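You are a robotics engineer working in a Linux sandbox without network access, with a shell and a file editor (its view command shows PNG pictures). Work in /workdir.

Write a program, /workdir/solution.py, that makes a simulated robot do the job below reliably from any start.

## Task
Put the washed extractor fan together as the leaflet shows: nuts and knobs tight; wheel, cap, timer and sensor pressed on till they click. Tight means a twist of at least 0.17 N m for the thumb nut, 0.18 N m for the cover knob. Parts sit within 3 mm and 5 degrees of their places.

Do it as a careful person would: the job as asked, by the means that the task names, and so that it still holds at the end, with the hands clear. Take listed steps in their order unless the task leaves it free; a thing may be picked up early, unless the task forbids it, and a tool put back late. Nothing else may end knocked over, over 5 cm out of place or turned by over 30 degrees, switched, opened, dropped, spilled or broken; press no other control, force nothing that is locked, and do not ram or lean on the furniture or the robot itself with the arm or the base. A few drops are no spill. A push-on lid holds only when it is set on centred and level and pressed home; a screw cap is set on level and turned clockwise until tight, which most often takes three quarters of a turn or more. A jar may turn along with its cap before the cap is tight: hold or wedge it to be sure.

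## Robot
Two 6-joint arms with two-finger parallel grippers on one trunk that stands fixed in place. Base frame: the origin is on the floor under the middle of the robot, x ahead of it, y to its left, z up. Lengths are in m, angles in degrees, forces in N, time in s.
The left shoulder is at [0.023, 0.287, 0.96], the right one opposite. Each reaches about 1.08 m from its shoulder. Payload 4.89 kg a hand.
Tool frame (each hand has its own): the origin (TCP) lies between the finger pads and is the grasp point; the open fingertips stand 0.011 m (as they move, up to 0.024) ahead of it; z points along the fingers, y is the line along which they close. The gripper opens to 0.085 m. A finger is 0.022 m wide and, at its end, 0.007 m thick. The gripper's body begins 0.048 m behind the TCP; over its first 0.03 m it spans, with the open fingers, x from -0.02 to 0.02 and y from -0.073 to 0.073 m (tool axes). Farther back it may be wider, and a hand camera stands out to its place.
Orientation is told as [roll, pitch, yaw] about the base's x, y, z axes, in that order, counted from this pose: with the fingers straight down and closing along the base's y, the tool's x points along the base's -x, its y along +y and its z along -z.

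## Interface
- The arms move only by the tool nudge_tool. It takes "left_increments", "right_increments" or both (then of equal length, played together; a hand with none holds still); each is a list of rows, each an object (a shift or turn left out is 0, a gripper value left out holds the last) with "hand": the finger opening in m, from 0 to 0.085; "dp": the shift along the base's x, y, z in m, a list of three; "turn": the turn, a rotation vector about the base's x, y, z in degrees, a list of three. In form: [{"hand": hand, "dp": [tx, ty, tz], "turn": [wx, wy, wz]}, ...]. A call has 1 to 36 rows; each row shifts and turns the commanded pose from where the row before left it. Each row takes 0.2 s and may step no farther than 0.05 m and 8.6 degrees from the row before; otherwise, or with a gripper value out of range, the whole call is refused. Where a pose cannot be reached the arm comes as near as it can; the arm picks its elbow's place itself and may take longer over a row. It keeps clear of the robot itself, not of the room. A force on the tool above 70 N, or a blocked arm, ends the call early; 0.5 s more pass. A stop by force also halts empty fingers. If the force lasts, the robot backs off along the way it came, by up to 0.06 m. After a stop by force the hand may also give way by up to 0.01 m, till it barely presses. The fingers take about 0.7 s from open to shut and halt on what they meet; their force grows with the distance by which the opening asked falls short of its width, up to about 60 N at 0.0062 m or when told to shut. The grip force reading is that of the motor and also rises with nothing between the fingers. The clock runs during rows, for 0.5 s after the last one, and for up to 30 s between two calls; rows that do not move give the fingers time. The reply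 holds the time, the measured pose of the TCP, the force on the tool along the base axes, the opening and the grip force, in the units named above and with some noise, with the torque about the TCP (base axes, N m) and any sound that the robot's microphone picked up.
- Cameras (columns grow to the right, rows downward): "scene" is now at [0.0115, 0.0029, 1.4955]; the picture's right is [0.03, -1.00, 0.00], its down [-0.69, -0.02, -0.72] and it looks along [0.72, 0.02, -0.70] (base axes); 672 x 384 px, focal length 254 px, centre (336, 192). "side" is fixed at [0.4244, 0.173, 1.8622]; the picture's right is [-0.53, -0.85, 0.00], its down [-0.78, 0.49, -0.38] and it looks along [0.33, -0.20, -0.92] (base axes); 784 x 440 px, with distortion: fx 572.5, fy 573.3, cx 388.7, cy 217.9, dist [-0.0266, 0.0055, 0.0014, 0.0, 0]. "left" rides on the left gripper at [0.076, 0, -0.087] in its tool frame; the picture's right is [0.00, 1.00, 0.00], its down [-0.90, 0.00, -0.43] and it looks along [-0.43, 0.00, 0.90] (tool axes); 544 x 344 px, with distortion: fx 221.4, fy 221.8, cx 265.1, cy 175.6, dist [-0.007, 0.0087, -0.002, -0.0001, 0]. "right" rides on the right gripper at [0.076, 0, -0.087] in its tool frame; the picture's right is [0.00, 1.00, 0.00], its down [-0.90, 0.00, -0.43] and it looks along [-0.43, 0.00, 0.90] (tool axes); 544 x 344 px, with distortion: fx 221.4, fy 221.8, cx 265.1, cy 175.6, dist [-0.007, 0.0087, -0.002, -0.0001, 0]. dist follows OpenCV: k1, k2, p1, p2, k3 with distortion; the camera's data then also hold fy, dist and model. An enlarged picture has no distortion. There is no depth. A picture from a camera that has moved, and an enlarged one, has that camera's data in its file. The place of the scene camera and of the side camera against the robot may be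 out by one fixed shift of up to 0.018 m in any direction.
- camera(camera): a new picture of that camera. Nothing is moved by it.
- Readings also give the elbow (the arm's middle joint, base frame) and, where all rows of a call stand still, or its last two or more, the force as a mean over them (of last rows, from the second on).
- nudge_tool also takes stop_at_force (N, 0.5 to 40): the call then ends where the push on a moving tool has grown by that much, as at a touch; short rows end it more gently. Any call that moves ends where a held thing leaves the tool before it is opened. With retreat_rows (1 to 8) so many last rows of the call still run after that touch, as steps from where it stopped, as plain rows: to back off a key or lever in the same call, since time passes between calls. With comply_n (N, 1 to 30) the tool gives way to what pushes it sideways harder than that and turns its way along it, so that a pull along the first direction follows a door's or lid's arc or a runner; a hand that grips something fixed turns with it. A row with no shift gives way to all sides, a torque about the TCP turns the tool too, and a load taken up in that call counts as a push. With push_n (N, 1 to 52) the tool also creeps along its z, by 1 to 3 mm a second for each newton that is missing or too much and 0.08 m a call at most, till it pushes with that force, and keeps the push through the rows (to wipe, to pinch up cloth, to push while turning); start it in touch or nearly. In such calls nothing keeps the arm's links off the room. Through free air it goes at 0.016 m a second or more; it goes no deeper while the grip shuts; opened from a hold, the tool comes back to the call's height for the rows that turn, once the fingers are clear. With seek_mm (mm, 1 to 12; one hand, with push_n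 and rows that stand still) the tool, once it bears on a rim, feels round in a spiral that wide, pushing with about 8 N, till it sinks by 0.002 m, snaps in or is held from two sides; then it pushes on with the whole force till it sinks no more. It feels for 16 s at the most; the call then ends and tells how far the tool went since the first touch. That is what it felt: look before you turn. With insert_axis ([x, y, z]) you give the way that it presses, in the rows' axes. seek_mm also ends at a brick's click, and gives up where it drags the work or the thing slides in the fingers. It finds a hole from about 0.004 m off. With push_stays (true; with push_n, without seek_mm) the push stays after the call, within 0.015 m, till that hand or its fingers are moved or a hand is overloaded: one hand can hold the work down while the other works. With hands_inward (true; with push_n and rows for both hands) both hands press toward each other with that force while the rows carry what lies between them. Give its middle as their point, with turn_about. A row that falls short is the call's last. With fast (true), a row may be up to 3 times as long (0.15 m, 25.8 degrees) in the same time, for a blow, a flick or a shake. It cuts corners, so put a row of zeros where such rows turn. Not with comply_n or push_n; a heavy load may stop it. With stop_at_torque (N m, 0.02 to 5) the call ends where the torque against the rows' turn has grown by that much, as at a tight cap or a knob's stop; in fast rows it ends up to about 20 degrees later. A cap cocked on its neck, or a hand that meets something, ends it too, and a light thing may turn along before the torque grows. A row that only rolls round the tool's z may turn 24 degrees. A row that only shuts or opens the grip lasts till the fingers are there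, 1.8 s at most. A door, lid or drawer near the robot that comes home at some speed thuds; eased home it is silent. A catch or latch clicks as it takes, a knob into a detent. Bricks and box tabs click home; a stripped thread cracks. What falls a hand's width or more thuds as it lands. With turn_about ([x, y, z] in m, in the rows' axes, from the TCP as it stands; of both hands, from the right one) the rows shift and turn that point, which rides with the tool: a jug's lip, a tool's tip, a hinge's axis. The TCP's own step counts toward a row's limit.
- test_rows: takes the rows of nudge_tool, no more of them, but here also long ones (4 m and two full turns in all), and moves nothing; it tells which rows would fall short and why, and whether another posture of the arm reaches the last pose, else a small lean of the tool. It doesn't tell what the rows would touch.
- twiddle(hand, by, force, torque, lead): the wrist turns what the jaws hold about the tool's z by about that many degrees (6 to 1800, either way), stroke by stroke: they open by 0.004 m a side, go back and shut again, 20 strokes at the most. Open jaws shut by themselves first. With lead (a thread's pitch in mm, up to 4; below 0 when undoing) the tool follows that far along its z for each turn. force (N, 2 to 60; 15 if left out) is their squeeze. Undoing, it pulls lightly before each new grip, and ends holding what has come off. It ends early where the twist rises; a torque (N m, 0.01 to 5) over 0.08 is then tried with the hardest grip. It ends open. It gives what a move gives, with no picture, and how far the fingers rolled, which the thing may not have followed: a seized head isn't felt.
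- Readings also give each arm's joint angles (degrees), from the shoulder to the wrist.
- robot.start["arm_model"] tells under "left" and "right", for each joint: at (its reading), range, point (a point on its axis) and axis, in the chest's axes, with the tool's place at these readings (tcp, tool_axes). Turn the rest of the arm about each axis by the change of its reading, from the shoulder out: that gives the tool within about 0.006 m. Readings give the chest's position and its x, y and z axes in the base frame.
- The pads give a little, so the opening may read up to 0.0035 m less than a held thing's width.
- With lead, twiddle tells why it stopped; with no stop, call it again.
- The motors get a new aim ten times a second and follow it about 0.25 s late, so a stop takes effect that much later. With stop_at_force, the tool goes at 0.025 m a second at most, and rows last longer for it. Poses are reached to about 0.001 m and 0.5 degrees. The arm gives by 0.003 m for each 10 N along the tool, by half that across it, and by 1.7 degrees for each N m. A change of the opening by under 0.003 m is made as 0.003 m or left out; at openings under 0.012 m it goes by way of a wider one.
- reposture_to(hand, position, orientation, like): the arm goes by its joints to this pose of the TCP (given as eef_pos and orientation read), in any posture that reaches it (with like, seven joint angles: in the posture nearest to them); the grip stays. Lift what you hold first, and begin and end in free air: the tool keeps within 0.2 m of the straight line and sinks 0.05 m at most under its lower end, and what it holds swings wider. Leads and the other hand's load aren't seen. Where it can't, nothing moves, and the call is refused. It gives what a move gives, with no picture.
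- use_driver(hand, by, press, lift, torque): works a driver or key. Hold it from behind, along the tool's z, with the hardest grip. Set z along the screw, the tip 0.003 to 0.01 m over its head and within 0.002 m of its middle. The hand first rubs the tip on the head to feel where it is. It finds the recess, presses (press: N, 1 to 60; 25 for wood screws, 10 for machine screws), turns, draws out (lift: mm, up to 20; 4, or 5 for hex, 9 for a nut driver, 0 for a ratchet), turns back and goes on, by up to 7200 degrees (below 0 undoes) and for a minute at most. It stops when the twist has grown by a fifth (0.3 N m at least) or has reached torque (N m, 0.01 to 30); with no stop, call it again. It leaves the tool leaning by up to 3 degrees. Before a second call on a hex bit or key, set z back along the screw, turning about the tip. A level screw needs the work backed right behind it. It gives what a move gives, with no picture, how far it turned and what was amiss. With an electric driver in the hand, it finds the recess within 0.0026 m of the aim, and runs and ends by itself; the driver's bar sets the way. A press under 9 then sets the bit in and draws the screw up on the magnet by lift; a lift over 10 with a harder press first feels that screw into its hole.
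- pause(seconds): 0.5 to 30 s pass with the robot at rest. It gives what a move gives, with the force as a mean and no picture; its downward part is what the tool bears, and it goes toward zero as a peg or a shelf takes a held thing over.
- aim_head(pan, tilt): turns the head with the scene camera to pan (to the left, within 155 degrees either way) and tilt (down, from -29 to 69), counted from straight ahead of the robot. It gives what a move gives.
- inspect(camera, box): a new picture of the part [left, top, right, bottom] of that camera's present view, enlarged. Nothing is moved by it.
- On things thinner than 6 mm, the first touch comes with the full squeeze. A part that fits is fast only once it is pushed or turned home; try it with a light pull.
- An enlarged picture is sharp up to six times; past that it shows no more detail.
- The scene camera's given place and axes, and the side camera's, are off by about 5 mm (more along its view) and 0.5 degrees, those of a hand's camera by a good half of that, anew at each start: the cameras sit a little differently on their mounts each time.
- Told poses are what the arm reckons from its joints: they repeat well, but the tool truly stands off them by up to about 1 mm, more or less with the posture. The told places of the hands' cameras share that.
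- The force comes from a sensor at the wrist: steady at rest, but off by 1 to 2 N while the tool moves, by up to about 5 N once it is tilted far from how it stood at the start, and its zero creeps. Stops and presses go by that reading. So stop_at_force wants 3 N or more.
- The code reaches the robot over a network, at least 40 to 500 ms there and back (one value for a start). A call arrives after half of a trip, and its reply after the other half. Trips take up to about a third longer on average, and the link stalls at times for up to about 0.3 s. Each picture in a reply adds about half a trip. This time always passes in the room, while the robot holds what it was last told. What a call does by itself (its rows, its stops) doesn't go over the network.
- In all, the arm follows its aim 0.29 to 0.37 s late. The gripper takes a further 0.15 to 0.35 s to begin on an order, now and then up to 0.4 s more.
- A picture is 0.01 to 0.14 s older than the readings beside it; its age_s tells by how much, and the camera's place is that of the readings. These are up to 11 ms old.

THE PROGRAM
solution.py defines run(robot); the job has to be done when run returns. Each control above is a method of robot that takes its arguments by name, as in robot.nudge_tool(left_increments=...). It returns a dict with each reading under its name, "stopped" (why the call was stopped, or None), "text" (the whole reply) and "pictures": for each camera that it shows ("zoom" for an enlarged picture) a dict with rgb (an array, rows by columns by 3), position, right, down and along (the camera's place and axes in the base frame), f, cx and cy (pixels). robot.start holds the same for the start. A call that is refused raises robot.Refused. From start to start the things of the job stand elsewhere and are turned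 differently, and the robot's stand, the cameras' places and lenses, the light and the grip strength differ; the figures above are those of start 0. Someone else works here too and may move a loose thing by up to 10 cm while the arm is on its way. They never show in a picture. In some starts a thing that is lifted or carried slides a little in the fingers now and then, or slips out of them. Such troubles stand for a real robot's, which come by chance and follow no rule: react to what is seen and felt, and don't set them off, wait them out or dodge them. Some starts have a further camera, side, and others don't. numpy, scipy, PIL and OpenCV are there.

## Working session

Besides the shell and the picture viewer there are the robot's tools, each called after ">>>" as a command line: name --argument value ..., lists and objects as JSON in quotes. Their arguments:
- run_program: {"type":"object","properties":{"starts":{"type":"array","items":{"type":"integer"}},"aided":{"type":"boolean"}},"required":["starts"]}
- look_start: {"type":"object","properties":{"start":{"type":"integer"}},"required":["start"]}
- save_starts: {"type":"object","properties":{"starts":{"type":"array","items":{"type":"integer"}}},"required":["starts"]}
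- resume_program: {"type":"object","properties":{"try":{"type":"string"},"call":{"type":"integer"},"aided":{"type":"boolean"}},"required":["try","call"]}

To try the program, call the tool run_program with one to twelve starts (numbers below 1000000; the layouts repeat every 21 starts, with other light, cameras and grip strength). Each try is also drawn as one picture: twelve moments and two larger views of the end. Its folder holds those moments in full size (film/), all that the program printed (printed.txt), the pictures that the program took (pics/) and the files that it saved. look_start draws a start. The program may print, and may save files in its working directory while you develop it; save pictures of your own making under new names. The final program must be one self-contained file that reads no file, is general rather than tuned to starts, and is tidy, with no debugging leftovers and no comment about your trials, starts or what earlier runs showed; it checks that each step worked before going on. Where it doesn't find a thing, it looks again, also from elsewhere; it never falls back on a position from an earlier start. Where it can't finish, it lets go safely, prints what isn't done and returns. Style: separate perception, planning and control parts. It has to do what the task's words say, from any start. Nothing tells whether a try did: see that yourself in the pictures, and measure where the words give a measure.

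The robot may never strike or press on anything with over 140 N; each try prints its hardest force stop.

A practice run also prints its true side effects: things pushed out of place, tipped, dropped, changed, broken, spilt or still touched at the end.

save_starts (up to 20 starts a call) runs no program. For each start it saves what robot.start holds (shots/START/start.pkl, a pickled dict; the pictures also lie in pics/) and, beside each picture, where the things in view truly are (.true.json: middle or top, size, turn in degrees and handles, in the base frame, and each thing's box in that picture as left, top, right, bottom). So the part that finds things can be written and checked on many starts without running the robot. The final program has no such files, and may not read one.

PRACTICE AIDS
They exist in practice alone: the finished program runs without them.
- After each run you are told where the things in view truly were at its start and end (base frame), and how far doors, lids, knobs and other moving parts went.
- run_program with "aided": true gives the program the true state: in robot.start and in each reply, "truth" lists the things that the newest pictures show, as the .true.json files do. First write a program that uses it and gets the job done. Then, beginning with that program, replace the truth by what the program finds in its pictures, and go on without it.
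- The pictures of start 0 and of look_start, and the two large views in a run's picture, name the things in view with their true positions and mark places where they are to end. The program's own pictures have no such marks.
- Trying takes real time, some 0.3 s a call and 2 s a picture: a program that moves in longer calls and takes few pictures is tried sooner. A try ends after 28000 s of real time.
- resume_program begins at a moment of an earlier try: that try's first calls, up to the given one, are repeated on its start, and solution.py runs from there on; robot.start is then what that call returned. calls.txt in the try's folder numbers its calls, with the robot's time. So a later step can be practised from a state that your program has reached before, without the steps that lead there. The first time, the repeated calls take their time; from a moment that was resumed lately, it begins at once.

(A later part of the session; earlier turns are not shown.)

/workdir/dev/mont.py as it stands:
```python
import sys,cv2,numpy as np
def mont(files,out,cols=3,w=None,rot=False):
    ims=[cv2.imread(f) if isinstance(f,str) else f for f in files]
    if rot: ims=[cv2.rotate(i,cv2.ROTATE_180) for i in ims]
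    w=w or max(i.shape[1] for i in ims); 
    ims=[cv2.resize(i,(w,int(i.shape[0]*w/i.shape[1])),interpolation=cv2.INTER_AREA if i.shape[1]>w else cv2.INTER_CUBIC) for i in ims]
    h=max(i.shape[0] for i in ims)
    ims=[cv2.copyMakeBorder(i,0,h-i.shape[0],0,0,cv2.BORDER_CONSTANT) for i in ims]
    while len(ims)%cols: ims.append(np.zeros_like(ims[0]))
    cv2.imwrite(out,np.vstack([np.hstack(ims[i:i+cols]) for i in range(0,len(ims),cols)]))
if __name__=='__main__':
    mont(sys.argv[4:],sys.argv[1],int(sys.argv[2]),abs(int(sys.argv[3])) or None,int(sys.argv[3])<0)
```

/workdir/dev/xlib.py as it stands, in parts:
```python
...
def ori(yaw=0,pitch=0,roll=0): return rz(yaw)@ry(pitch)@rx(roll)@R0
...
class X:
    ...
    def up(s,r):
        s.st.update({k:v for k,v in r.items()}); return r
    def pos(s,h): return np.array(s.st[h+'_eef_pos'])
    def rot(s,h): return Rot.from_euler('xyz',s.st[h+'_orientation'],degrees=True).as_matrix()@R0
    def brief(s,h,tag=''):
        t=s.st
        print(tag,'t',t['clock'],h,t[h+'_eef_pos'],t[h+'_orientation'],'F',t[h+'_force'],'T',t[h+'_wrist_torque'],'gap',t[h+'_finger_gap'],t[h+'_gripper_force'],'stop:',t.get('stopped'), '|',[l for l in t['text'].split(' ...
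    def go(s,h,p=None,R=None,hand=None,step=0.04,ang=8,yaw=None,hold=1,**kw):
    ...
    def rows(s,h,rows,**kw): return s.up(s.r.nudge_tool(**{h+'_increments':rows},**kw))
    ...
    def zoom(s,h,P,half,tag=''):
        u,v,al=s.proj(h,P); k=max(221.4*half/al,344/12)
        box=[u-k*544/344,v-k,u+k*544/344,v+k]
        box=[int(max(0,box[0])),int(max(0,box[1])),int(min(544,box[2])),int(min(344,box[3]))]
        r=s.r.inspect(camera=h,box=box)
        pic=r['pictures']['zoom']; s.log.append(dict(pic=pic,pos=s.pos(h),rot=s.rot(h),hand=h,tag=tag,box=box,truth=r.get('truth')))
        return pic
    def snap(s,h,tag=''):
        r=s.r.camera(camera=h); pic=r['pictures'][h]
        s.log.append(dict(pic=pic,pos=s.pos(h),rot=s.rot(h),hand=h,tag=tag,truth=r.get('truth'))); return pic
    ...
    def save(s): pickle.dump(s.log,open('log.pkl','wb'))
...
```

View /tmp/a.jpg

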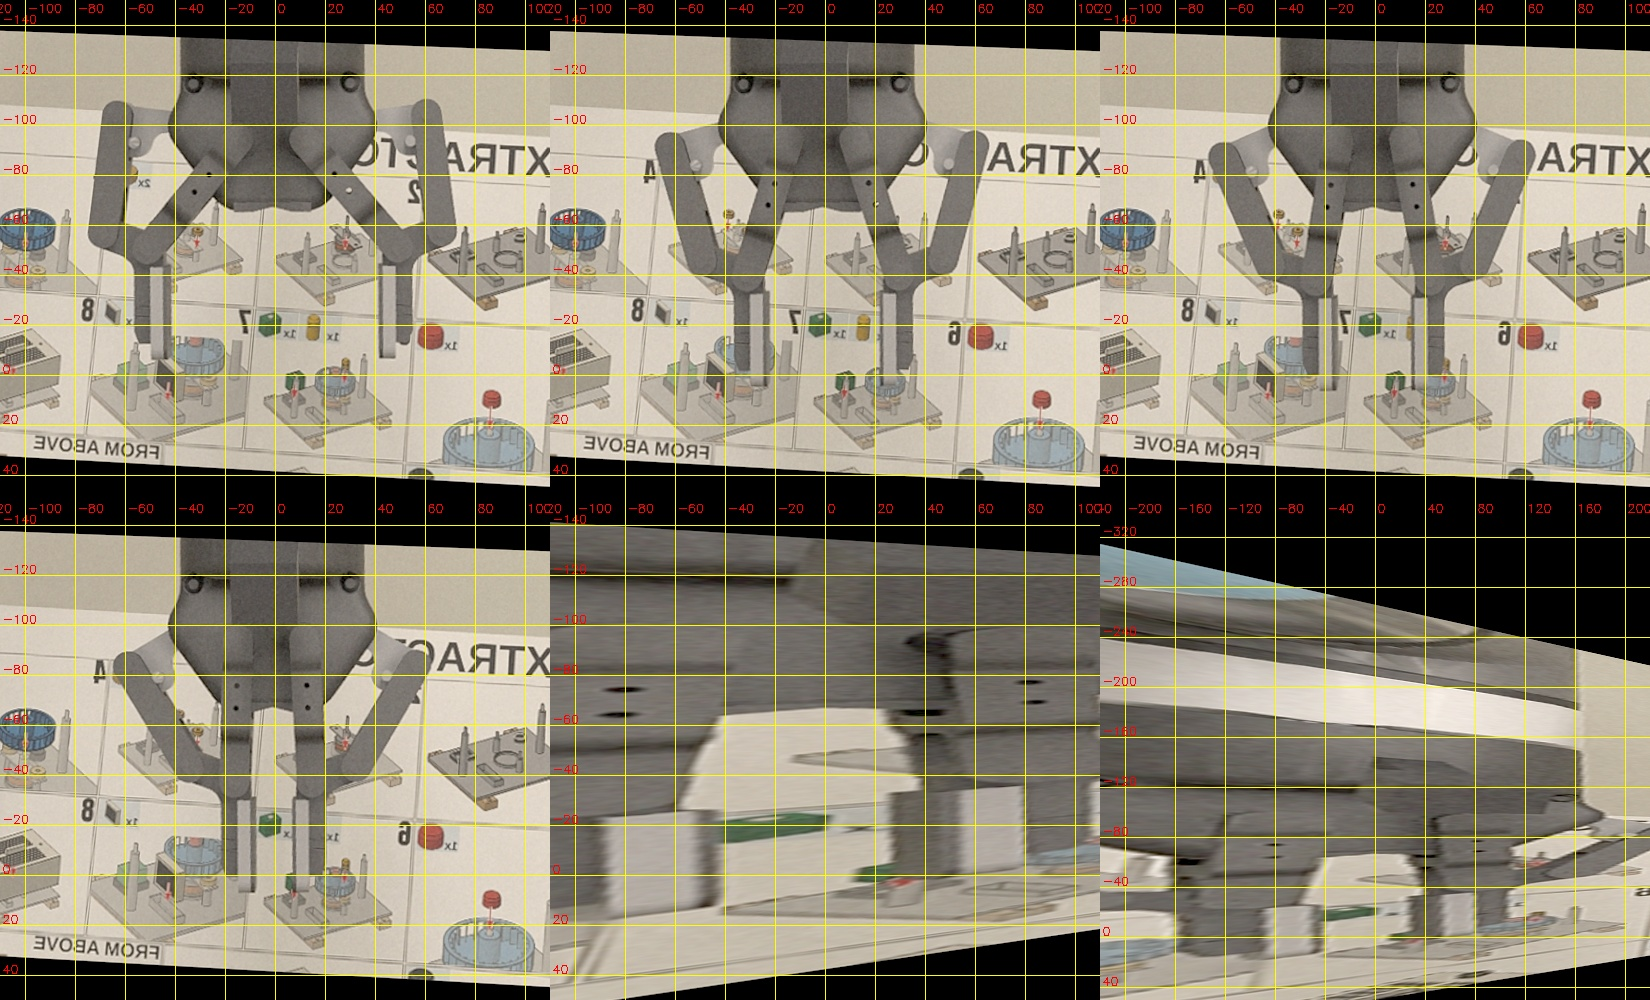

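View /tmp/b.jpg

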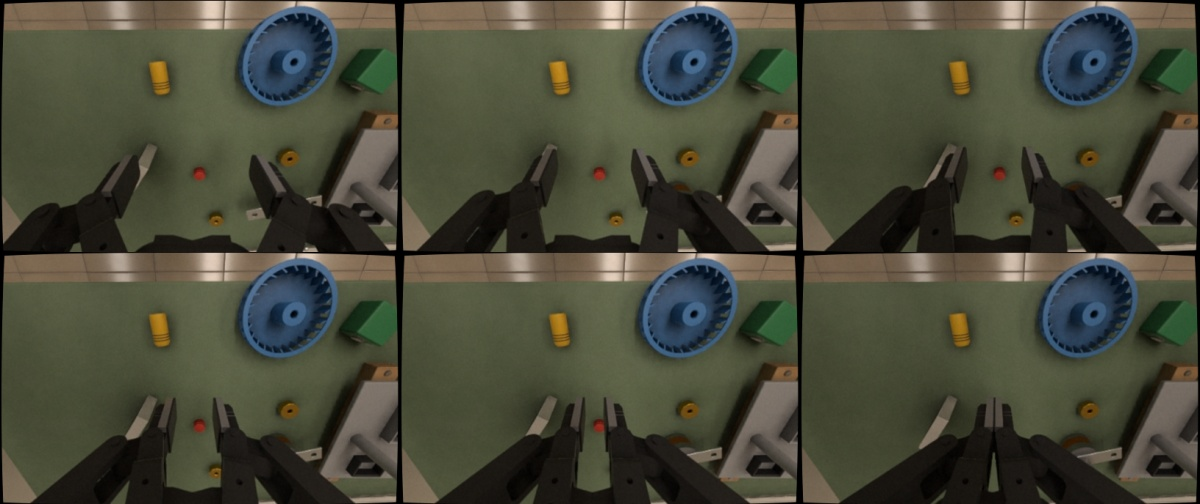

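```bash
cd /workdir/dev; cat >> xlib.py <<'E'
PL=np.array([0.8152,0.0,0.763])
def fine(x,h,p,R,**k):
    x.go(h,p,R,hold=2,**k)
    for _ in range(3):
        if np.linalg.norm(x.pos(h)-p)<0.00025 and np.linalg.norm(Rot.from_matrix(R@x.rot(h).T).as_rotvec(degrees=True))<0.15: break
        x.go(h,p,R,hold=2)
def tr(x,name):
    for t in x.st.get('truth') or []:
        if t['name']==name: print('   truth',t['name'],t['centre'],t['yaw'],t['tilt'])
def pick(x,h,xy,tip,yaw,w,up=0.9,grip=0.0):
    R=ori(yaw); x.go(h,[*x.pos(h)[:2],max(up,x.pos(h)[2])]); x.go(h,[*xy,up],R,hand=w+0.014)
    fine(x,h,np.array([*xy,0.74+tip+0.024]),R); x.brief(h,'at')
    x.rows(h,[{'hand':grip},{},{}]); x.brief(h,'shut')
    x.go(h,[*xy,up],R,hold=3); x.brief(h,'lifted'); x.zoom(h,x.pos(h)+[0,0,-0.03],0.04,'held')
E
cat > e4.py <<'E'
def run(robot):
    x=X(robot); h='right'
    x.go('left',[0.54,0.45,1.1])
    pick(x,h,[0.8513,-0.1902],0.035,18-0.4,0.016,up=0.96)
    T=PL+[0,0.016,0]
    x.go(h,[T[0],T[1],0.96],ori(89.9)); fine(x,h,T+[0,0,0.035+0.024+0.022],ori(89.9)); x.brief(h,'above'); x.zoom(h,T+[0,0,0.04],0.06,'above')
    x.rows(h,[{'dp':[0,0,-0.002]}]*14,stop_at_force=6); x.brief(h,'down'); x.zoom(h,T+[0,0,0.03],0.06,'down')
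    x.rows(h,[{'hand':0.03},{},{}]); x.go(h,x.pos(h)+[0,0,0.09]); x.brief(h,'clear'); x.snap(h); 
    for xy,sx,yaw in (([0.7775,-0.1883],-0.042,57+15-60),([0.909,-0.283],0.042,-103+15+90)):
        pick(x,h,xy,0.004,yaw,0.025,up=0.92)
        S=T+[sx,0,0]
        x.go(h,[S[0],S[1],0.92],ori(0)); fine(x,h,S+[0,0,0.047+0.028+0.004],ori(0)); x.brief(h,'above'); x.zoom(h,S+[0,0,0.05],0.03,'above')
        x.rows(h,[{'dp':[0,0,-0.001]}]*20,stop_at_force=4); x.brief(h,'down')
        x.rows(h,[{},{},{}],push_n=5); x.brief(h,'push')
        x.rows(h,[{'turn':[0,0,-8]}]*6+[{},{}],push_n=5,stop_at_torque=0.15); x.brief(h,'turn')
        x.rows(h,[{'hand':0.034},{},{}]);x.brief(h,'open'); x.zoom(h,S+[0,0,0.05],0.03,'open')
        x.go(h,None,ori(0))
        for k in range(6):
            r=x.up(robot.twiddle(hand=h,by=720,force=15,torque=0.25,lead=1.0)); x.brief(h,'twiddle'); print(x.st[h+'_joint angles'])
            x.zoom(h,S+[0,0,0.04],0.03,'tw')
            if r['stopped'] or 'twist' in r['text']: break
        x.go(h,x.pos(h)+[0,0,0.09]); x.brief(h,'clear')
    x.save()
E
cat xlib.py e4.py > ../solution.py
```

```text
(no output)
```

>>> run_program --starts '[0]' --aided true

```text
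start 0: the program ran to its end; ended at 348 s after 75 calls; force stops 0; side effects: none; picture: runs/006_start0/film.png
truly, at the start (base frame, m): fan motor middle [0.851, -0.19, 0.784], turned -162.0 degrees; filter cassette middle [0.786, -0.395, 0.765], turned -123.0 degrees; fan cover middle [0.875, 0.325, 0.798], turned 43.0 degrees; thumb nut middle [0.777, -0.188, 0.746], turned 57.0 degrees; thumb nut middle [0.909, -0.283, 0.746], turned -103.0 degrees; blower wheel middle [0.651, -0.225, 0.756], turned 5.0 degrees; shaft cap middle [0.809, -0.313, 0.746], turned -147.0 degrees; timer module middle [0.662, -0.13, 0.753], turned 66.0 degrees; humidity sensor middle [0.669, -0.359, 0.749], turned 5.0 degrees; cover knob middle [0.688, 0.341, 0.75], turned -52.0 degrees; cover knob middle [0.703, 0.245, 0.75], turned 160.0 degrees
truly, at the end (base frame, m): fan motor middle [0.814, 0.017, 0.808], turned -90.0 degrees; filter cassette middle [0.786, -0.395, 0.765], turned -123.0 degrees; fan cover middle [0.875, 0.325, 0.798], turned 43.0 degrees; thumb nut middle [0.773, 0.016, 0.803], turned 37.0 degrees; thumb nut middle [0.857, 0.016, 0.809], turned 124.0 degrees; blower wheel middle [0.651, -0.225, 0.756], turned 5.0 degrees; shaft cap middle [0.809, -0.313, 0.746], turned -147.0 degrees; timer module middle [0.662, -0.13, 0.753], turned 66.0 degrees; humidity sensor middle [0.669, -0.359, 0.749], turned 5.0 degrees; cover knob middle [0.688, 0.341, 0.75], turned -52.0 degrees; cover knob middle [0.703, 0.245, 0.75], turned 160.0 degrees; leaflet middle [1.097, -0.123, 0.873], turned -85.0 degrees
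, 107.9, 90.3, 155.8]
twiddle t 292.2 right [0.773, 0.0163, 0.8309] [0.4, -0.7, -68.2] F [-0.5, 0.2, -0.3] T [-0.04, -0.07, 0.0] gap 0.084 0.0 stop: the twist at the wrist rose to the torque asked for | ['fingers rolled: 127.0', 'strokes: 3', 'stopped: the twist at the wrist rose to the torque asked for']
[22.5, 56.1, 0.0, 52.5, 109.0, 90.8, 90.6]
clear t 294.1 right [0.7728, 0.0164, 0.9208] [0.4, -0.7, -68.2] F [-0.6, -0.2, -0.7] T [0.04, -0.08, -0.01] gap 0.084 0.0 stop: None | []
at t 304.6 right [0.9093, -0.2832, 0.7682] [0.1, -0.3, 2.2] F [-0.3, 0.1, 0.0] T [-0.02, -0.03, 0.01] gap 0.0392 0.0 stop: None | []
shut t 306.7 right [0.9093, -0.2831, 0.7682] [-0.2, -0.3, 2.2] F [0.1, 0.0, 0.1] T [-0.02, 0.02, 0.01] gap 0.024 59.5 stop: None | []
lifted t 308.9 right [0.9083, -0.2829, 0.9201] [0.3, 0.0, 2.2] F [-0.5, 0.2, -0.7] T [-0.03, -0.07, 0.0] gap 0.024 59.4 stop: None | []
above t 318.2 right [0.8567, 0.0158, 0.8419] [0.0, 0.2, -0.2] F [-0.9, 0.1, -0.6] T [-0.02, -0.12, 0.01] gap 0.024 59.3 stop: None | []
down t 321.6 right [0.857, 0.0162, 0.8314] [0.0, 0.2, -0.2] F [-0.9, -0.3, 0.7] T [0.02, -0.12, 0.01] gap 0.024 60.0 stop: stopped in row 12 (right hand): the force on the tool changed by as much as was asked; the commanded pose now lies on the row's line, as far along as the tool got | ["stopped in row 12 (right hand): the force on the tool changed by as much as was asked; the commanded pose now lies on the row's line, as far along as the tool got"]
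push t 323.1 right [0.857, 0.0161, 0.8314] [0.0, 0.1, -0.2] F [-0.7, 2.2, 4.9] T [-0.01, -0.07, -0.01] gap 0.024 59.2 stop: None | []
turn t 325.5 right [0.857, 0.0162, 0.8313] [0.1, 0.1, -48.0] F [1.0, 3.3, 4.2] T [-0.04, 0.01, 0.03] gap 0.024 59.9 stop: None | []
open t 327.8 right [0.857, 0.0163, 0.8313] [0.0, 0.0, -48.0] F [-0.7, 0.2, 0.2] T [-0.04, -0.1, -0.01] gap 0.0341 0.1 stop: None | []
twiddle t 346.0 right [0.8576, 0.0156, 0.8289] [-0.4, 0.5, -71.1] F [-0.4, -0.6, 0.1] T [0.08, -0.07, -0.01] gap 0.0372 0.0 stop: the twist at the wrist rose to the torque asked for | ['fingers rolled: 61.0', 'strokes: 3', 'stopped: the twist at the wrist rose to the torque asked for']
[20.0, 73.8, 0.0, 17.2, 90.6, 89.5, 91.1]
clear t 347.9 right [0.8556, 0.0149, 0.8991] [0.0, 0.5, -71.1] F [-0.2, 0.2, -0.6] T [-0.03, -0.02, -0.01] gap 0.0372 0.1 stop: None | ['right hand out of reach, approached as far as the arm can: row 3 (row 3: joint 3 at its end (1 is at the shoulder); short by 0.021 m and 0.0 degrees)']
```

```bash
cd /workdir; sed -e 's/stop: stopped in.*|/|/' runs/006*/printed.txt | cut -c1-420; cd runs/006*/pics; python3 /workdir/dev/mont.py /tmp/a.jpg 4 -400 $(ls *zoom.png | head -16)
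```

```text
at t 13.1 right [0.8508, -0.19, 0.7997] [-0.1, 0.1, 17.7] F [-0.1, -0.2, -0.2] T [0.02, -0.01, 0.0] gap 0.0304 0.0 stop: None | []
shut t 14.9 right [0.8509, -0.19, 0.7999] [-0.3, -0.4, 17.7] F [0.5, -0.2, 0.6] T [-0.05, -0.08, 0.02] gap 0.0161 59.5 stop: None | []
lifted t 17.4 right [0.8513, -0.1902, 0.9596] [0.2, 0.0, 17.7] F [-0.1, 0.7, -3.0] T [-0.09, -0.02, -0.01] gap 0.0161 59.0 stop: None | []
above t 26.9 right [0.815, 0.0168, 0.8434] [0.4, 0.3, 90.1] F [-0.2, -0.5, -2.4] T [0.07, -0.04, 0.0] gap 0.0161 60.0 stop: None | []
down t 30.6 right [0.8156, 0.0163, 0.8238] [0.1, 0.1, 90.1] F [-0.4, -0.5, -0.9] T [0.06, 0.04, 0.03] gap 0.0161 60.1 | ["stopped in row 14 (right hand): the force on the tool changed by as much as was asked; the commanded pose now lies on the row's line, as far along as the tool got"]
clear t 34.6 right [0.8153, 0.0164, 0.9143] [0.0, 0.0, 90.1] F [-0.3, -0.1, -0.1] T [0.01, -0.03, 0.0] gap 0.0299 0.0 stop: None | []
at t 45.8 right [0.7781, -0.1885, 0.7675] [-0.2, 0.1, 12.2] F [-0.4, 0.0, 0.4] T [0.0, -0.05, 0.0] gap 0.0387 0.0 stop: None | []
shut t 47.8 right [0.7781, -0.1885, 0.7676] [-0.2, 0.1, 12.2] F [0.1, -0.4, 0.5] T [0.05, 0.0, 0.01] gap 0.024 59.8 stop: None | []
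lifted t 50.1 right [0.7768, -0.1882, 0.9198] [0.2, -0.2, 11.7] F [-0.9, 0.1, -0.8] T [-0.02, -0.13, 0.0] gap 0.024 60.0 stop: None | []
above t 58.8 right [0.7735, 0.0163, 0.8422] [-0.3, 0.0, -0.3] F [-0.5, 0.1, -0.1] T [-0.01, -0.05, 0.0] gap 0.024 59.6 stop: None | []
down t 62.6 right [0.7736, 0.0165, 0.8307] [-0.2, 0.0, -0.3] F [-0.3, 0.1, 0.8] T [0.02, -0.09, 0.02] gap 0.024 60.1 | ["stopped in row 14 (right hand): the force on the tool changed by as much as was asked; the commanded pose now lies on the row's line, as far along as the tool got"]
push t 64.1 right [0.7736, 0.0165, 0.8307] [-0.2, 0.0, -0.3] F [1.7, 0.3, 3.5] T [-0.02, -0.09, 0.01] gap 0.024 59.9 stop: None | []
turn t 66.5 right [0.7735, 0.0163, 0.8306] [-0.2, -0.1, -48.0] F [-1.0, -0.5, 5.8] T [-0.07, 0.05, 0.05] gap 0.024 59.2 stop: None | []
open t 68.8 right [0.7735, 0.0163, 0.8306] [-0.2, -0.1, -48.0] F [-0.3, 0.3, 0.3] T [-0.04, -0.04, 0.03] gap 0.0341 0.0 stop: None | []
twiddle t 138.2 right [0.7735, 0.0166, 0.8323] [-0.1, 0.3, -133.2] F [-0.2, 0.1, 0.2] T [0.0, -0.03, 0.0] gap 0.0851 0.0 stop: None | ['fingers rolled: 491.0', 'strokes: 5']
[22.2, 56.0, 0.0, 52.3, 108.6, 89.8, 155.3]
twiddle t 193.3 right [0.773, 0.0163, 0.8327] [0.6, 0.4, -133.4] F [-0.6, 0.0, 0.3] T [-0.01, -0.09, 0.0] gap 0.0361 0.1 stop: None | ['fingers rolled: 720.0', 'strokes: 5']
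[22.3, 55.8, 0.0, 52.8, 109.2, 90.4, 155.7]
twiddle t 246.8 right [0.774, 0.0164, 0.8312] [0.2, -0.3, -133.5] F [-0.6, 0.0, 0.0] T [-0.01, -0.08, 0.0] gap 0.0361 0.0 stop: None | ['fingers rolled: 720.0', 'strokes: 5']
[22.3, 56.5, 0.0, 51.6, 107.9, 90.3, 155.8]
twiddle t 292.2 right [0.773, 0.0163, 0.8309] [0.4, -0.7, -68.2] F [-0.5, 0.2, -0.3] T [-0.04, -0.07, 0.0] gap 0.084 0.0 stop: the twist at the wrist rose to the torque asked for | ['fingers rolled: 127.0', 'strokes: 3', 'stopped: the twist at the wrist rose to the torque asked for']
[22.5, 56.1, 0.0, 52.5, 109.0, 90.8, 90.6]
clear t 294.1 right [0.7728, 0.0164, 0.9208] [0.4, -0.7, -68.2] F [-0.6, -0.2, -0.7] T [0.04, -0.08, -0.01] gap 0.084 0.0 stop: None | []
at t 304.6 right [0.9093, -0.2832, 0.7682] [0.1, -0.3, 2.2] F [-0.3, 0.1, 0.0] T [-0.02, -0.03, 0.01] gap 0.0392 0.0 stop: None | []
shut t 306.7 right [0.9093, -0.2831, 0.7682] [-0.2, -0.3, 2.2] F [0.1, 0.0, 0.1] T [-0.02, 0.02, 0.01] gap 0.024 59.5 stop: None | []
lifted t 308.9 right [0.9083, -0.2829, 0.9201] [0.3, 0.0, 2.2] F [-0.5, 0.2, -0.7] T [-0.03, -0.07, 0.0] gap 0.024 59.4 stop: None | []
above t 318.2 right [0.8567, 0.0158, 0.8419] [0.0, 0.2, -0.2] F [-0.9, 0.1, -0.6] T [-0.02, -0.12, 0.01] gap 0.024 59.3 stop: None | []
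down t 321.6 right [0.857, 0.0162, 0.8314] [0.0, 0.2, -0.2] F [-0.9, -0.3, 0.7] T [0.02, -0.12, 0.01] gap 0.024 60.0 | ["stopped in row 12 (right hand): the force on the tool changed by as much as was asked; the commanded pose now lies on the row's line, as far along as the tool got"]
push t 323.1 right [0.857, 0.0161, 0.8314] [0.0, 0.1, -0.2] F [-0.7, 2.2, 4.9] T [-0.01, -0.07, -0.01] gap 0.024 59.2 stop: None | []
turn t 325.5 right [0.857, 0.0162, 0.8313] [0.1, 0.1, -48.0] F [1.0, 3.3, 4.2] T [-0.04, 0.01, 0.03] gap 0.024 59.9 stop: None | []
open t 327.8 right [0.857, 0.0163, 0.8313] [0.0, 0.0, -48.0] F [-0.7, 0.2, 0.2] T [-0.04, -0.1, -0.01] gap 0.0341 0.1 stop: None | []
twiddle t 346.0 right [0.8576, 0.0156, 0.8289] [-0.4, 0.5, -71.1] F [-0.4, -0.6, 0.1] T [0.08, -0.07, -0.01] gap 0.0372 0.0 stop: the twist at the wrist rose to the torque asked for | ['fingers rolled: 61.0', 'strokes: 3', 'stopped: the twist at the wrist rose to the torque asked for']
[20.0, 73.8, 0.0, 17.2, 90.6, 89.5, 91.1]
clear t 347.9 right [0.8556, 0.0149, 0.8991] [0.0, 0.5, -71.1] F [-0.2, 0.2, -0.6] T [-0.03, -0.02, -0.01] gap 0.0372 0.1 stop: None | ['right hand out of reach, approached as far as the arm can: row 3 (row 3: joint 3 at its end (1 is at the shoulder); short by 0.021 m and 0.0 degrees)']
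```

View /tmp/a.jpg

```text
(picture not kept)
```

```bash
cd /workdir/dev; tail -5 ../runs/006*/calls.txt; cat > e5.py <<'E'
def run(robot):
    x=X(robot); h='right'
    T=PL+[0,0.016,0.001]; S=T+[0.042,0,0]
    x.go(h,None,ori(-71.1+120)); 
    z=0.8312
    fine(x,h,np.array([S[0],S[1],z]),ori(56+0))
    for k in range(24):
        x.rows(h,[{'hand':0.0225},{}]); 
        if k<2: x.brief(h,'shut')
        r=x.rows(h,[{'turn':[0,0,-24],'dp':[0,0,-0.001/15]}]*5+[{},{}],stop_at_torque=0.12); x.brief(h,'turn%d'%k)
        if r['stopped']: break
        x.rows(h,[{'hand':0.032}]+[{'turn':[0,0,24]}]*5)
    x.zoom(h,S+[0,0,0.04],0.03,'tw')
    x.rows(h,[{'hand':0.0},{},{},{}]); x.brief(h,'hard')
    for k in range(14):
        x.rows(h,[{'turn':[0,0,-2]},{},{},{}]); x.brief(h,'2deg')
        if abs(x.st['right_wrist_torque'][2])>0.4: break
    x.rows(h,[{'hand':0.034},{},{}]); x.go(h,x.pos(h)+[-0.02,-0.02,0.07]); 
    pick(x,h,[0.652,-0.2248],0.012,0,0.022,up=0.93)
    x.go(h,[T[0],T[1],0.93],ori(0)); fine(x,h,T+[0,0,0.088+0.036+0.004],ori(0)); x.brief(h,'above'); x.zoom(h,T+[0,0,0.1],0.06,'above')
    x.rows(h,[{'dp':[0,0,-0.002]}]*25,stop_at_force=5); x.brief(h,'down')
    for k in range(16):
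        x.rows(h,[{'dp':[0,0,-0.0015]},{},{},{}]); x.brief(h,'press')
        if x.st['right_force'][2]>45: break
    x.rows(h,[{'dp':[0,0,x.st['right_force'][2]*0.0003]},{},{}]); x.brief(h,'ease')
    x.rows(h,[{'hand':0.034},{},{}]); x.zoom(h,T+[0,0,0.07],0.06,'wheel'); x.go(h,x.pos(h)+[0,0,0.07]); 
    pick(x,h,[0.8095,-0.3133],0.002,0,0.018,up=0.92)
    x.go(h,[T[0],T[1],0.92],ori(0)); fine(x,h,T+[0,0,0.088+0.026+0.004],ori(0)); x.brief(h,'above'); x.zoom(h,T+[0,0,0.09],0.03,'above')
    x.rows(h,[{'dp':[0,0,-0.001]}]*25,stop_at_force=4); x.brief(h,'down')
    for k in range(16):
        x.rows(h,[{'dp':[0,0,-0.0015]},{},{},{}]); x.brief(h,'press')
        if x.st['right_force'][2]>45: break
    x.rows(h,[{'dp':[0,0,x.st['right_force'][2]*0.0003]},{},{}]); x.brief(h,'ease')
    x.rows(h,[{'hand':0.034},{},{}]); x.zoom(h,T+[0,0,0.08],0.03,'cap'); x.go(h,x.pos(h)+[0,0,0.06]); 
    x.save()
E
python3 - <<'E'
import re
s=open('/workdir/dev/xlib.py').read()
s=s.replace("'stop:',t.get('stopped'), '|',[l for l in","'STOP' if t.get('stopped') else '',[l[:110] for l in")
s=s.replace("print(tag,'t',t['clock'],h,","print(tag,t['clock'],").replace("'gap',t","t")
open('/workdir/dev/xlib.py','w').write(s)
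E
cat xlib.py e5.py > ../solution.py
```

```text
71 328.1 s inspect
72 330.4 s nudge_tool
73 346.0 s twiddle
74 346.2 s inspect
75 347.9 s nudge_tool
```

>>> resume_program --try "006_start0" --call 75 --aided true

```text
start 0: the program ran to its end; ended at 597 s after 136 calls; force stops 0; side effects: none; picture: runs/007_start0/film.png
truly, at the start (base frame, m): fan motor middle [0.851, -0.19, 0.784], turned -162.0 degrees; filter cassette middle [0.786, -0.395, 0.765], turned -123.0 degrees; fan cover middle [0.875, 0.325, 0.798], turned 43.0 degrees; thumb nut middle [0.777, -0.188, 0.746], turned 57.0 degrees; thumb nut middle [0.909, -0.283, 0.746], turned -103.0 degrees; blower wheel middle [0.651, -0.225, 0.756], turned 5.0 degrees; shaft cap middle [0.809, -0.313, 0.746], turned -147.0 degrees; timer module middle [0.662, -0.13, 0.753], turned 66.0 degrees; humidity sensor middle [0.669, -0.359, 0.749], turned 5.0 degrees; cover knob middle [0.688, 0.341, 0.75], turned -52.0 degrees; cover knob middle [0.703, 0.245, 0.75], turned 160.0 degrees
truly, at the end (base frame, m): fan motor middle [0.814, 0.017, 0.808], turned -90.0 degrees; filter cassette middle [0.786, -0.395, 0.765], turned -123.0 degrees; fan cover middle [0.875, 0.325, 0.798], turned 43.0 degrees; thumb nut middle [0.773, 0.016, 0.803], turned 38.0 degrees; thumb nut middle [0.857, 0.016, 0.803], turned -114.0 degrees; blower wheel middle [0.814, 0.017, 0.83], turned 7.0 degrees; shaft cap middle [0.815, 0.017, 0.853], turned -146.0 degrees; timer module middle [0.662, -0.13, 0.753], turned 66.0 degrees; humidity sensor middle [0.669, -0.359, 0.749], turned 5.0 degrees; cover knob middle [0.688, 0.341, 0.75], turned -52.0 degrees; cover knob middle [0.703, 0.245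, 0.75], turned 160.0 degrees; leaflet middle [1.097, -0.123, 0.873], turned -85.0 degrees
0.4] F [-0.4, 0.2, 0.4] T [0.0, -0.03, 0.0] 0.0317 0.0  []
shut 551.3 [0.8095, -0.3132, 0.7661] [0.2, -0.2, 0.4] F [0.0, -0.1, 0.0] T [0.04, 0.02, 0.01] 0.018 59.8  []
lifted 553.6 [0.8096, -0.3134, 0.9204] [0.2, 0.1, -0.1] F [-0.2, 0.5, -0.8] T [-0.08, -0.02, -0.02] 0.018 59.8  []
above 562.5 [0.8155, 0.0162, 0.8816] [0.1, 0.3, 0.3] F [0.1, 0.2, 0.0] T [-0.03, 0.03, 0.01] 0.018 59.5  []
down 565.2 [0.8152, 0.0165, 0.8762] [0.1, 0.3, 0.3] F [-0.8, 0.6, -0.1] T [-0.01, 0.03, 0.02] 0.018 60.4 STOP ['stopped in row 9 (right hand): the force on the tool changed by as much as was asked; the commanded pose now l']
press 566.9 [0.8151, 0.0165, 0.8754] [0.1, 0.3, 0.3] F [-0.5, 0.3, -0.1] T [-0.03, 0.0, 0.01] 0.018 59.6  []
press 568.5 [0.8153, 0.0165, 0.8735] [0.1, 0.3, 0.3] F [-0.6, 0.4, 0.2] T [-0.06, -0.06, 0.01] 0.018 59.5  []
press 570.2 [0.8151, 0.0164, 0.8728] [0.1, 0.3, 0.3] F [-0.6, 0.1, 0.6] T [-0.02, -0.07, 0.02] 0.018 59.8  []
press 571.9 [0.8151, 0.0165, 0.8727] [0.1, 0.2, 0.3] F [-0.6, 0.1, 3.9] T [-0.02, -0.04, 0.02] 0.018 60.1  []
press 573.5 [0.8152, 0.0166, 0.8726] [0.1, 0.2, 0.3] F [-0.7, 0.0, 5.7] T [-0.02, -0.01, 0.01] 0.018 59.8  []
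press 575.1 [0.8151, 0.0165, 0.8726] [0.2, 0.1, 0.3] F [-1.8, 1.4, 9.4] T [0.01, -0.06, 0.01] 0.018 59.9  []
press 576.8 [0.8152, 0.0166, 0.8726] [0.1, 0.1, 0.3] F [-2.1, -0.3, 10.5] T [-0.05, -0.03, 0.01] 0.018 59.9  []
press 578.4 [0.8152, 0.0165, 0.8725] [0.2, 0.0, 0.3] F [-3.2, 1.0, 13.7] T [-0.02, -0.08, 0.02] 0.018 60.2  []
press 580.1 [0.8152, 0.0165, 0.8725] [0.3, 0.0, 0.3] F [-3.6, 1.3, 15.6] T [-0.05, -0.07, 0.02] 0.018 59.6  []
press 581.8 [0.8151, 0.0165, 0.8725] [0.3, -0.1, 0.3] F [-4.4, 0.3, 18.9] T [0.02, -0.04, 0.02] 0.018 60.1  []
press 583.4 [0.8151, 0.0165, 0.8725] [0.3, -0.1, 0.3] F [-4.4, 0.5, 20.6] T [-0.03, 0.01, 0.01] 0.018 60.7  []
press 585.1 [0.8151, 0.0166, 0.8725] [0.3, -0.1, 0.3] F [-5.0, 0.0, 24.2] T [-0.03, 0.07, 0.01] 0.018 60.3  []
press 586.7 [0.8151, 0.0166, 0.8724] [0.3, -0.1, 0.3] F [-5.5, -0.1, 25.9] T [-0.04, 0.06, 0.01] 0.018 59.7  []
press 588.4 [0.8151, 0.0166, 0.8724] [0.3, -0.1, 0.3] F [-6.5, -0.2, 29.0] T [-0.11, 0.06, 0.01] 0.018 59.5  []
press 590.0 [0.8151, 0.0166, 0.8724] [0.3, -0.2, 0.3] F [-6.6, -0.8, 31.1] T [-0.07, 0.11, 0.02] 0.018 59.5  []
press 591.6 [0.8151, 0.0166, 0.8724] [0.3, -0.2, 0.3] F [-7.2, -0.9, 32.3] T [-0.07, 0.09, 0.02] 0.018 59.5  []
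ease 593.1 [0.8151, 0.0165, 0.8725] [0.3, -0.1, 0.3] F [-3.7, 0.8, 17.2] T [-0.03, -0.01, 0.02] 0.018 60.5  []
```

```bash
cd /workdir; cat runs/007*/printed.txt | cut -c1-230; cd runs/007*/pics; python3 /workdir/dev/mont.py /tmp/a.jpg 4 -400 $(ls *zoom.png | tail -7)
```

```text
shut 360.0 [0.8569, 0.0159, 0.8311] [-0.1, 0.0, 55.9] F [-4.6, -0.5, 0.4] T [-0.09, -0.04, 0.01] 0.0249 15.6  []
turn0 362.3 [0.8573, 0.0157, 0.8308] [-0.1, 0.1, -64.3] F [-1.8, -1.1, -0.4] T [-0.02, -0.05, -0.02] 0.0244 17.2  []
shut 366.3 [0.8572, 0.0161, 0.8306] [0.0, 0.0, 55.6] F [-0.5, -0.1, -0.1] T [0.0, -0.06, 0.0] 0.0244 16.6  []
turn1 368.6 [0.8572, 0.0161, 0.8303] [0.0, 0.1, -64.4] F [-0.8, -0.5, -0.1] T [0.05, -0.1, -0.02] 0.0244 16.4  []
turn2 375.0 [0.8574, 0.0159, 0.8303] [0.1, 0.0, -64.5] F [-0.4, -0.7, 2.9] T [0.04, -0.06, 0.02] 0.024 16.3  []
turn3 381.5 [0.8572, 0.0158, 0.8293] [0.0, 0.0, -64.2] F [-0.5, -0.6, 0.0] T [0.04, -0.02, 0.0] 0.0244 16.3  []
turn4 387.9 [0.8574, 0.0161, 0.8289] [0.1, -0.1, -64.2] F [-0.5, -0.4, 0.2] T [0.02, -0.02, -0.02] 0.0244 16.2  []
turn5 395.0 [0.8575, 0.016, 0.8285] [-0.1, 0.0, -64.2] F [-1.1, 0.0, 2.6] T [-0.05, -0.09, -0.02] 0.024 16.4  []
turn6 401.8 [0.857, 0.0162, 0.8277] [0.0, 0.0, -64.4] F [-0.2, -0.1, -0.1] T [0.01, -0.03, -0.01] 0.0244 16.6  []
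turn7 408.3 [0.8577, 0.0158, 0.8273] [-0.2, -0.1, -64.4] F [-2.3, -3.4, 2.9] T [-0.02, -0.02, 0.02] 0.024 16.6  []
turn8 415.7 [0.8575, 0.0157, 0.8267] [-0.2, -0.2, -64.4] F [-1.4, -0.7, -0.2] T [-0.04, -0.06, -0.01] 0.024 16.6  []
turn9 421.9 [0.8573, 0.0159, 0.8263] [0.0, -0.2, -64.3] F [0.0, -0.2, 0.3] T [0.0, 0.02, 0.01] 0.0244 16.7  []
turn10 428.4 [0.857, 0.0159, 0.8257] [-0.2, 0.2, -64.4] F [-0.5, 0.0, -0.5] T [-0.03, -0.05, -0.02] 0.024 16.6  []
turn11 435.4 [0.8572, 0.0161, 0.8251] [-0.2, -0.1, -64.3] F [0.0, 0.5, 0.5] T [-0.05, -0.01, -0.02] 0.024 16.5  []
turn12 441.7 [0.8573, 0.0161, 0.8243] [-0.1, -0.1, -64.1] F [-0.4, -0.7, 0.1] T [0.02, 0.01, -0.02] 0.024 16.1  []
turn13 448.7 [0.8573, 0.016, 0.8244] [0.0, -0.2, -64.2] F [-0.5, -0.7, 2.7] T [0.06, -0.03, -0.03] 0.024 17.0  []
turn14 455.3 [0.8573, 0.0161, 0.8237] [-0.1, 0.0, -64.2] F [-0.9, -0.4, 0.2] T [-0.03, -0.06, -0.02] 0.024 16.6  []
turn15 461.4 [0.8573, 0.0162, 0.8236] [0.0, -0.1, -64.6] F [0.4, -0.4, 2.8] T [0.04, 0.03, 0.03] 0.024 16.4  []
turn16 467.8 [0.8574, 0.0159, 0.823] [0.0, -0.2, -60.8] F [-0.3, -0.1, 0.3] T [0.02, -0.06, -0.14] 0.024 16.7 STOP ['stopped in row 7 (right hand): the torque grew by the amount asked; the commanded pose is now the measured one']
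hard 470.2 [0.8574, 0.0159, 0.823] [0.0, -0.2, -60.6] F [2.0, 0.8, -0.4] T [-0.09, 0.08, 0.0] 0.024 56.7  []
2deg 471.8 [0.8574, 0.0159, 0.823] [0.0, -0.2, -62.5] F [2.3, 1.0, 0.5] T [-0.1, 0.02, 0.12] 0.024 56.0  []
2deg 473.5 [0.8574, 0.0159, 0.823] [0.0, -0.2, -64.4] F [1.4, 0.7, 0.3] T [-0.03, -0.27, 0.13] 0.024 56.6  []
2deg 475.1 [0.8574, 0.0159, 0.823] [0.0, -0.2, -66.3] F [-1.8, -0.3, 1.1] T [-0.1, 0.18, 0.11] 0.024 56.8  []
2deg 476.8 [0.8574, 0.0158, 0.8229] [0.0, -0.2, -68.2] F [0.4, -0.4, -0.5] T [0.16, -0.26, 0.11] 0.024 56.2  []
2deg 478.4 [0.8574, 0.0155, 0.8229] [0.2, 0.6, -69.4] F [-2.5, -3.0, 0.2] T [0.36, 0.23, 0.62] 0.024 56.3  []
at 492.2 [0.6522, -0.2252, 0.7759] [0.2, 0.0, -0.1] F [-0.2, -0.2, 0.1] T [0.03, -0.02, 0.03] 0.0372 0.1  []
shut 494.2 [0.6522, -0.2251, 0.7759] [0.3, 0.0, 0.4] F [-0.3, 0.1, 0.0] T [0.01, -0.01, 0.02] 0.022 59.5  []
lifted 496.5 [0.6517, -0.2246, 0.9299] [0.2, 0.1, -0.1] F [-0.4, -0.1, -0.7] T [0.01, -0.05, 0.0] 0.022 59.6  []
above 505.3 [0.8153, 0.0156, 0.8914] [0.1, -0.2, 0.4] F [-0.1, 0.3, -0.3] T [-0.06, 0.01, 0.02] 0.022 59.7  []
down 507.6 [0.8148, 0.0162, 0.8862] [0.1, -0.1, 0.4] F [-0.2, 0.6, -0.4] T [0.03, -0.01, -0.01] 0.022 59.9 STOP ['stopped in row 6 (right hand): the force on the tool changed by as much as was asked; the commanded pose now l']
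press 509.2 [0.8149, 0.0161, 0.8854] [0.3, -0.1, 0.4] F [-0.8, 2.9, 0.3] T [0.07, 0.0, -0.01] 0.022 60.0  []
press 510.9 [0.8148, 0.0163, 0.8841] [0.3, -0.2, 0.4] F [0.3, 3.3, 1.0] T [0.09, 0.11, -0.02] 0.022 59.7  []
press 512.5 [0.8147, 0.016, 0.8822] [0.3, -0.2, 0.4] F [-0.4, 3.6, 1.3] T [0.03, -0.02, 0.0] 0.022 59.8  []
press 514.2 [0.8149, 0.0162, 0.881] [0.3, -0.2, 0.4] F [-0.4, 3.1, 1.3] T [0.09, -0.03, -0.01] 0.022 59.5  []
press 515.8 [0.8148, 0.0162, 0.8799] [0.3, -0.2, 0.4] F [-0.5, 3.7, 1.2] T [0.02, -0.06, 0.01] 0.022 59.4  []
press 517.5 [0.8149, 0.0164, 0.8779] [0.3, -0.2, 0.4] F [-0.3, 3.3, 1.6] T [0.08, -0.02, 0.01] 0.022 60.1  []
press 519.1 [0.8147, 0.0162, 0.8765] [0.3, -0.2, 0.4] F [-0.4, 3.4, 1.4] T [0.06, -0.05, 0.01] 0.022 59.3  []
press 520.8 [0.8147, 0.0162, 0.8752] [0.3, -0.2, 0.4] F [-0.1, 3.2, 1.8] T [0.08, 0.02, 0.02] 0.022 59.6  []
press 522.4 [0.8148, 0.0165, 0.8732] [0.3, -0.2, 0.4] F [-1.0, 3.5, 1.6] T [0.01, -0.08, 0.02] 0.022 59.2  []
press 524.1 [0.8148, 0.0163, 0.8715] [0.3, -0.2, 0.4] F [-0.6, 3.3, 1.2] T [0.04, -0.04, 0.01] 0.022 59.9  []
press 525.7 [0.815, 0.0165, 0.8702] [0.3, -0.2, 0.4] F [-0.5, 3.3, 1.7] T [0.04, -0.04, 0.0] 0.022 59.2  []
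press 527.4 [0.8147, 0.0164, 0.8686] [0.2, -0.2, 0.4] F [-0.7, 3.4, 0.9] T [0.05, -0.06, 0.01] 0.022 58.7  []
press 529.1 [0.8149, 0.0163, 0.8671] [0.2, -0.2, 0.4] F [0.0, 3.5, 1.3] T [0.04, -0.02, 0.01] 0.022 59.7  []
press 530.7 [0.8148, 0.0162, 0.8657] [0.2, -0.2, 0.4] F [0.2, 4.0, 1.3] T [-0.01, -0.01, -0.01] 0.022 59.1  []
press 532.4 [0.815, 0.0162, 0.8641] [0.2, -0.2, 0.4] F [0.6, 4.0, 1.5] T [-0.03, 0.02, 0.0] 0.022 59.9  []
press 534.0 [0.8148, 0.0161, 0.8627] [0.2, -0.2, 0.4] F [0.2, 3.6, 1.7] T [0.06, -0.04, 0.01] 0.022 59.3  []
ease 535.5 [0.8148, 0.0161, 0.8626] [0.2, -0.2, 0.4] F [0.3, 3.9, 0.9] T [0.01, -0.06, 0.01] 0.022 60.1  []
at 549.3 [0.8095, -0.3132, 0.7661] [0.2, -0.2, 0.4] F [-0.4, 0.2, 0.4] T [0.0, -0.03, 0.0] 0.0317 0.0  []
shut 551.3 [0.8095, -0.3132, 0.7661] [0.2, -0.2, 0.4] F [0.0, -0.1, 0.0] T [0.04, 0.02, 0.01] 0.018 59.8  []
lifted 553.6 [0.8096, -0.3134, 0.9204] [0.2, 0.1, -0.1] F [-0.2, 0.5, -0.8] T [-0.08, -0.02, -0.02] 0.018 59.8  []
above 562.5 [0.8155, 0.0162, 0.8816] [0.1, 0.3, 0.3] F [0.1, 0.2, 0.0] T [-0.03, 0.03, 0.01] 0.018 59.5  []
down 565.2 [0.8152, 0.0165, 0.8762] [0.1, 0.3, 0.3] F [-0.8, 0.6, -0.1] T [-0.01, 0.03, 0.02] 0.018 60.4 STOP ['stopped in row 9 (right hand): the force on the tool changed by as much as was asked; the commanded pose now l']
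press 566.9 [0.8151, 0.0165, 0.8754] [0.1, 0.3, 0.3] F [-0.5, 0.3, -0.1] T [-0.03, 0.0, 0.01] 0.018 59.6  []
press 568.5 [0.8153, 0.0165, 0.8735] [0.1, 0.3, 0.3] F [-0.6, 0.4, 0.2] T [-0.06, -0.06, 0.01] 0.018 59.5  []
press 570.2 [0.8151, 0.0164, 0.8728] [0.1, 0.3, 0.3] F [-0.6, 0.1, 0.6] T [-0.02, -0.07, 0.02] 0.018 59.8  []
press 571.9 [0.8151, 0.0165, 0.8727] [0.1, 0.2, 0.3] F [-0.6, 0.1, 3.9] T [-0.02, -0.04, 0.02] 0.018 60.1  []
press 573.5 [0.8152, 0.0166, 0.8726] [0.1, 0.2, 0.3] F [-0.7, 0.0, 5.7] T [-0.02, -0.01, 0.01] 0.018 59.8  []
press 575.1 [0.8151, 0.0165, 0.8726] [0.2, 0.1, 0.3] F [-1.8, 1.4, 9.4] T [0.01, -0.06, 0.01] 0.018 59.9  []
press 576.8 [0.8152, 0.0166, 0.8726] [0.1, 0.1, 0.3] F [-2.1, -0.3, 10.5] T [-0.05, -0.03, 0.01] 0.018 59.9  []
press 578.4 [0.8152, 0.0165, 0.8725] [0.2, 0.0, 0.3] F [-3.2, 1.0, 13.7] T [-0.02, -0.08, 0.02] 0.018 60.2  []
press 580.1 [0.8152, 0.0165, 0.8725] [0.3, 0.0, 0.3] F [-3.6, 1.3, 15.6] T [-0.05, -0.07, 0.02] 0.018 59.6  []
press 581.8 [0.8151, 0.0165, 0.8725] [0.3, -0.1, 0.3] F [-4.4, 0.3, 18.9] T [0.02, -0.04, 0.02] 0.018 60.1  []
press 583.4 [0.8151, 0.0165, 0.8725] [0.3, -0.1, 0.3] F [-4.4, 0.5, 20.6] T [-0.03, 0.01, 0.01] 0.018 60.7  []
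press 585.1 [0.8151, 0.0166, 0.8725] [0.3, -0.1, 0.3] F [-5.0, 0.0, 24.2] T [-0.03, 0.07, 0.01] 0.018 60.3  []
press 586.7 [0.8151, 0.0166, 0.8724] [0.3, -0.1, 0.3] F [-5.5, -0.1, 25.9] T [-0.04, 0.06, 0.01] 0.018 59.7  []
press 588.4 [0.8151, 0.0166, 0.8724] [0.3, -0.1, 0.3] F [-6.5, -0.2, 29.0] T [-0.11, 0.06, 0.01] 0.018 59.5  []
press 590.0 [0.8151, 0.0166, 0.8724] [0.3, -0.2, 0.3] F [-6.6, -0.8, 31.1] T [-0.07, 0.11, 0.02] 0.018 59.5  []
press 591.6 [0.8151, 0.0166, 0.8724] [0.3, -0.2, 0.3] F [-7.2, -0.9, 32.3] T [-0.07, 0.09, 0.02] 0.018 59.5  []
ease 593.1 [0.8151, 0.0165, 0.8725] [0.3, -0.1, 0.3] F [-3.7, 0.8, 17.2] T [-0.03, -0.01, 0.02] 0.018 60.5  []
```

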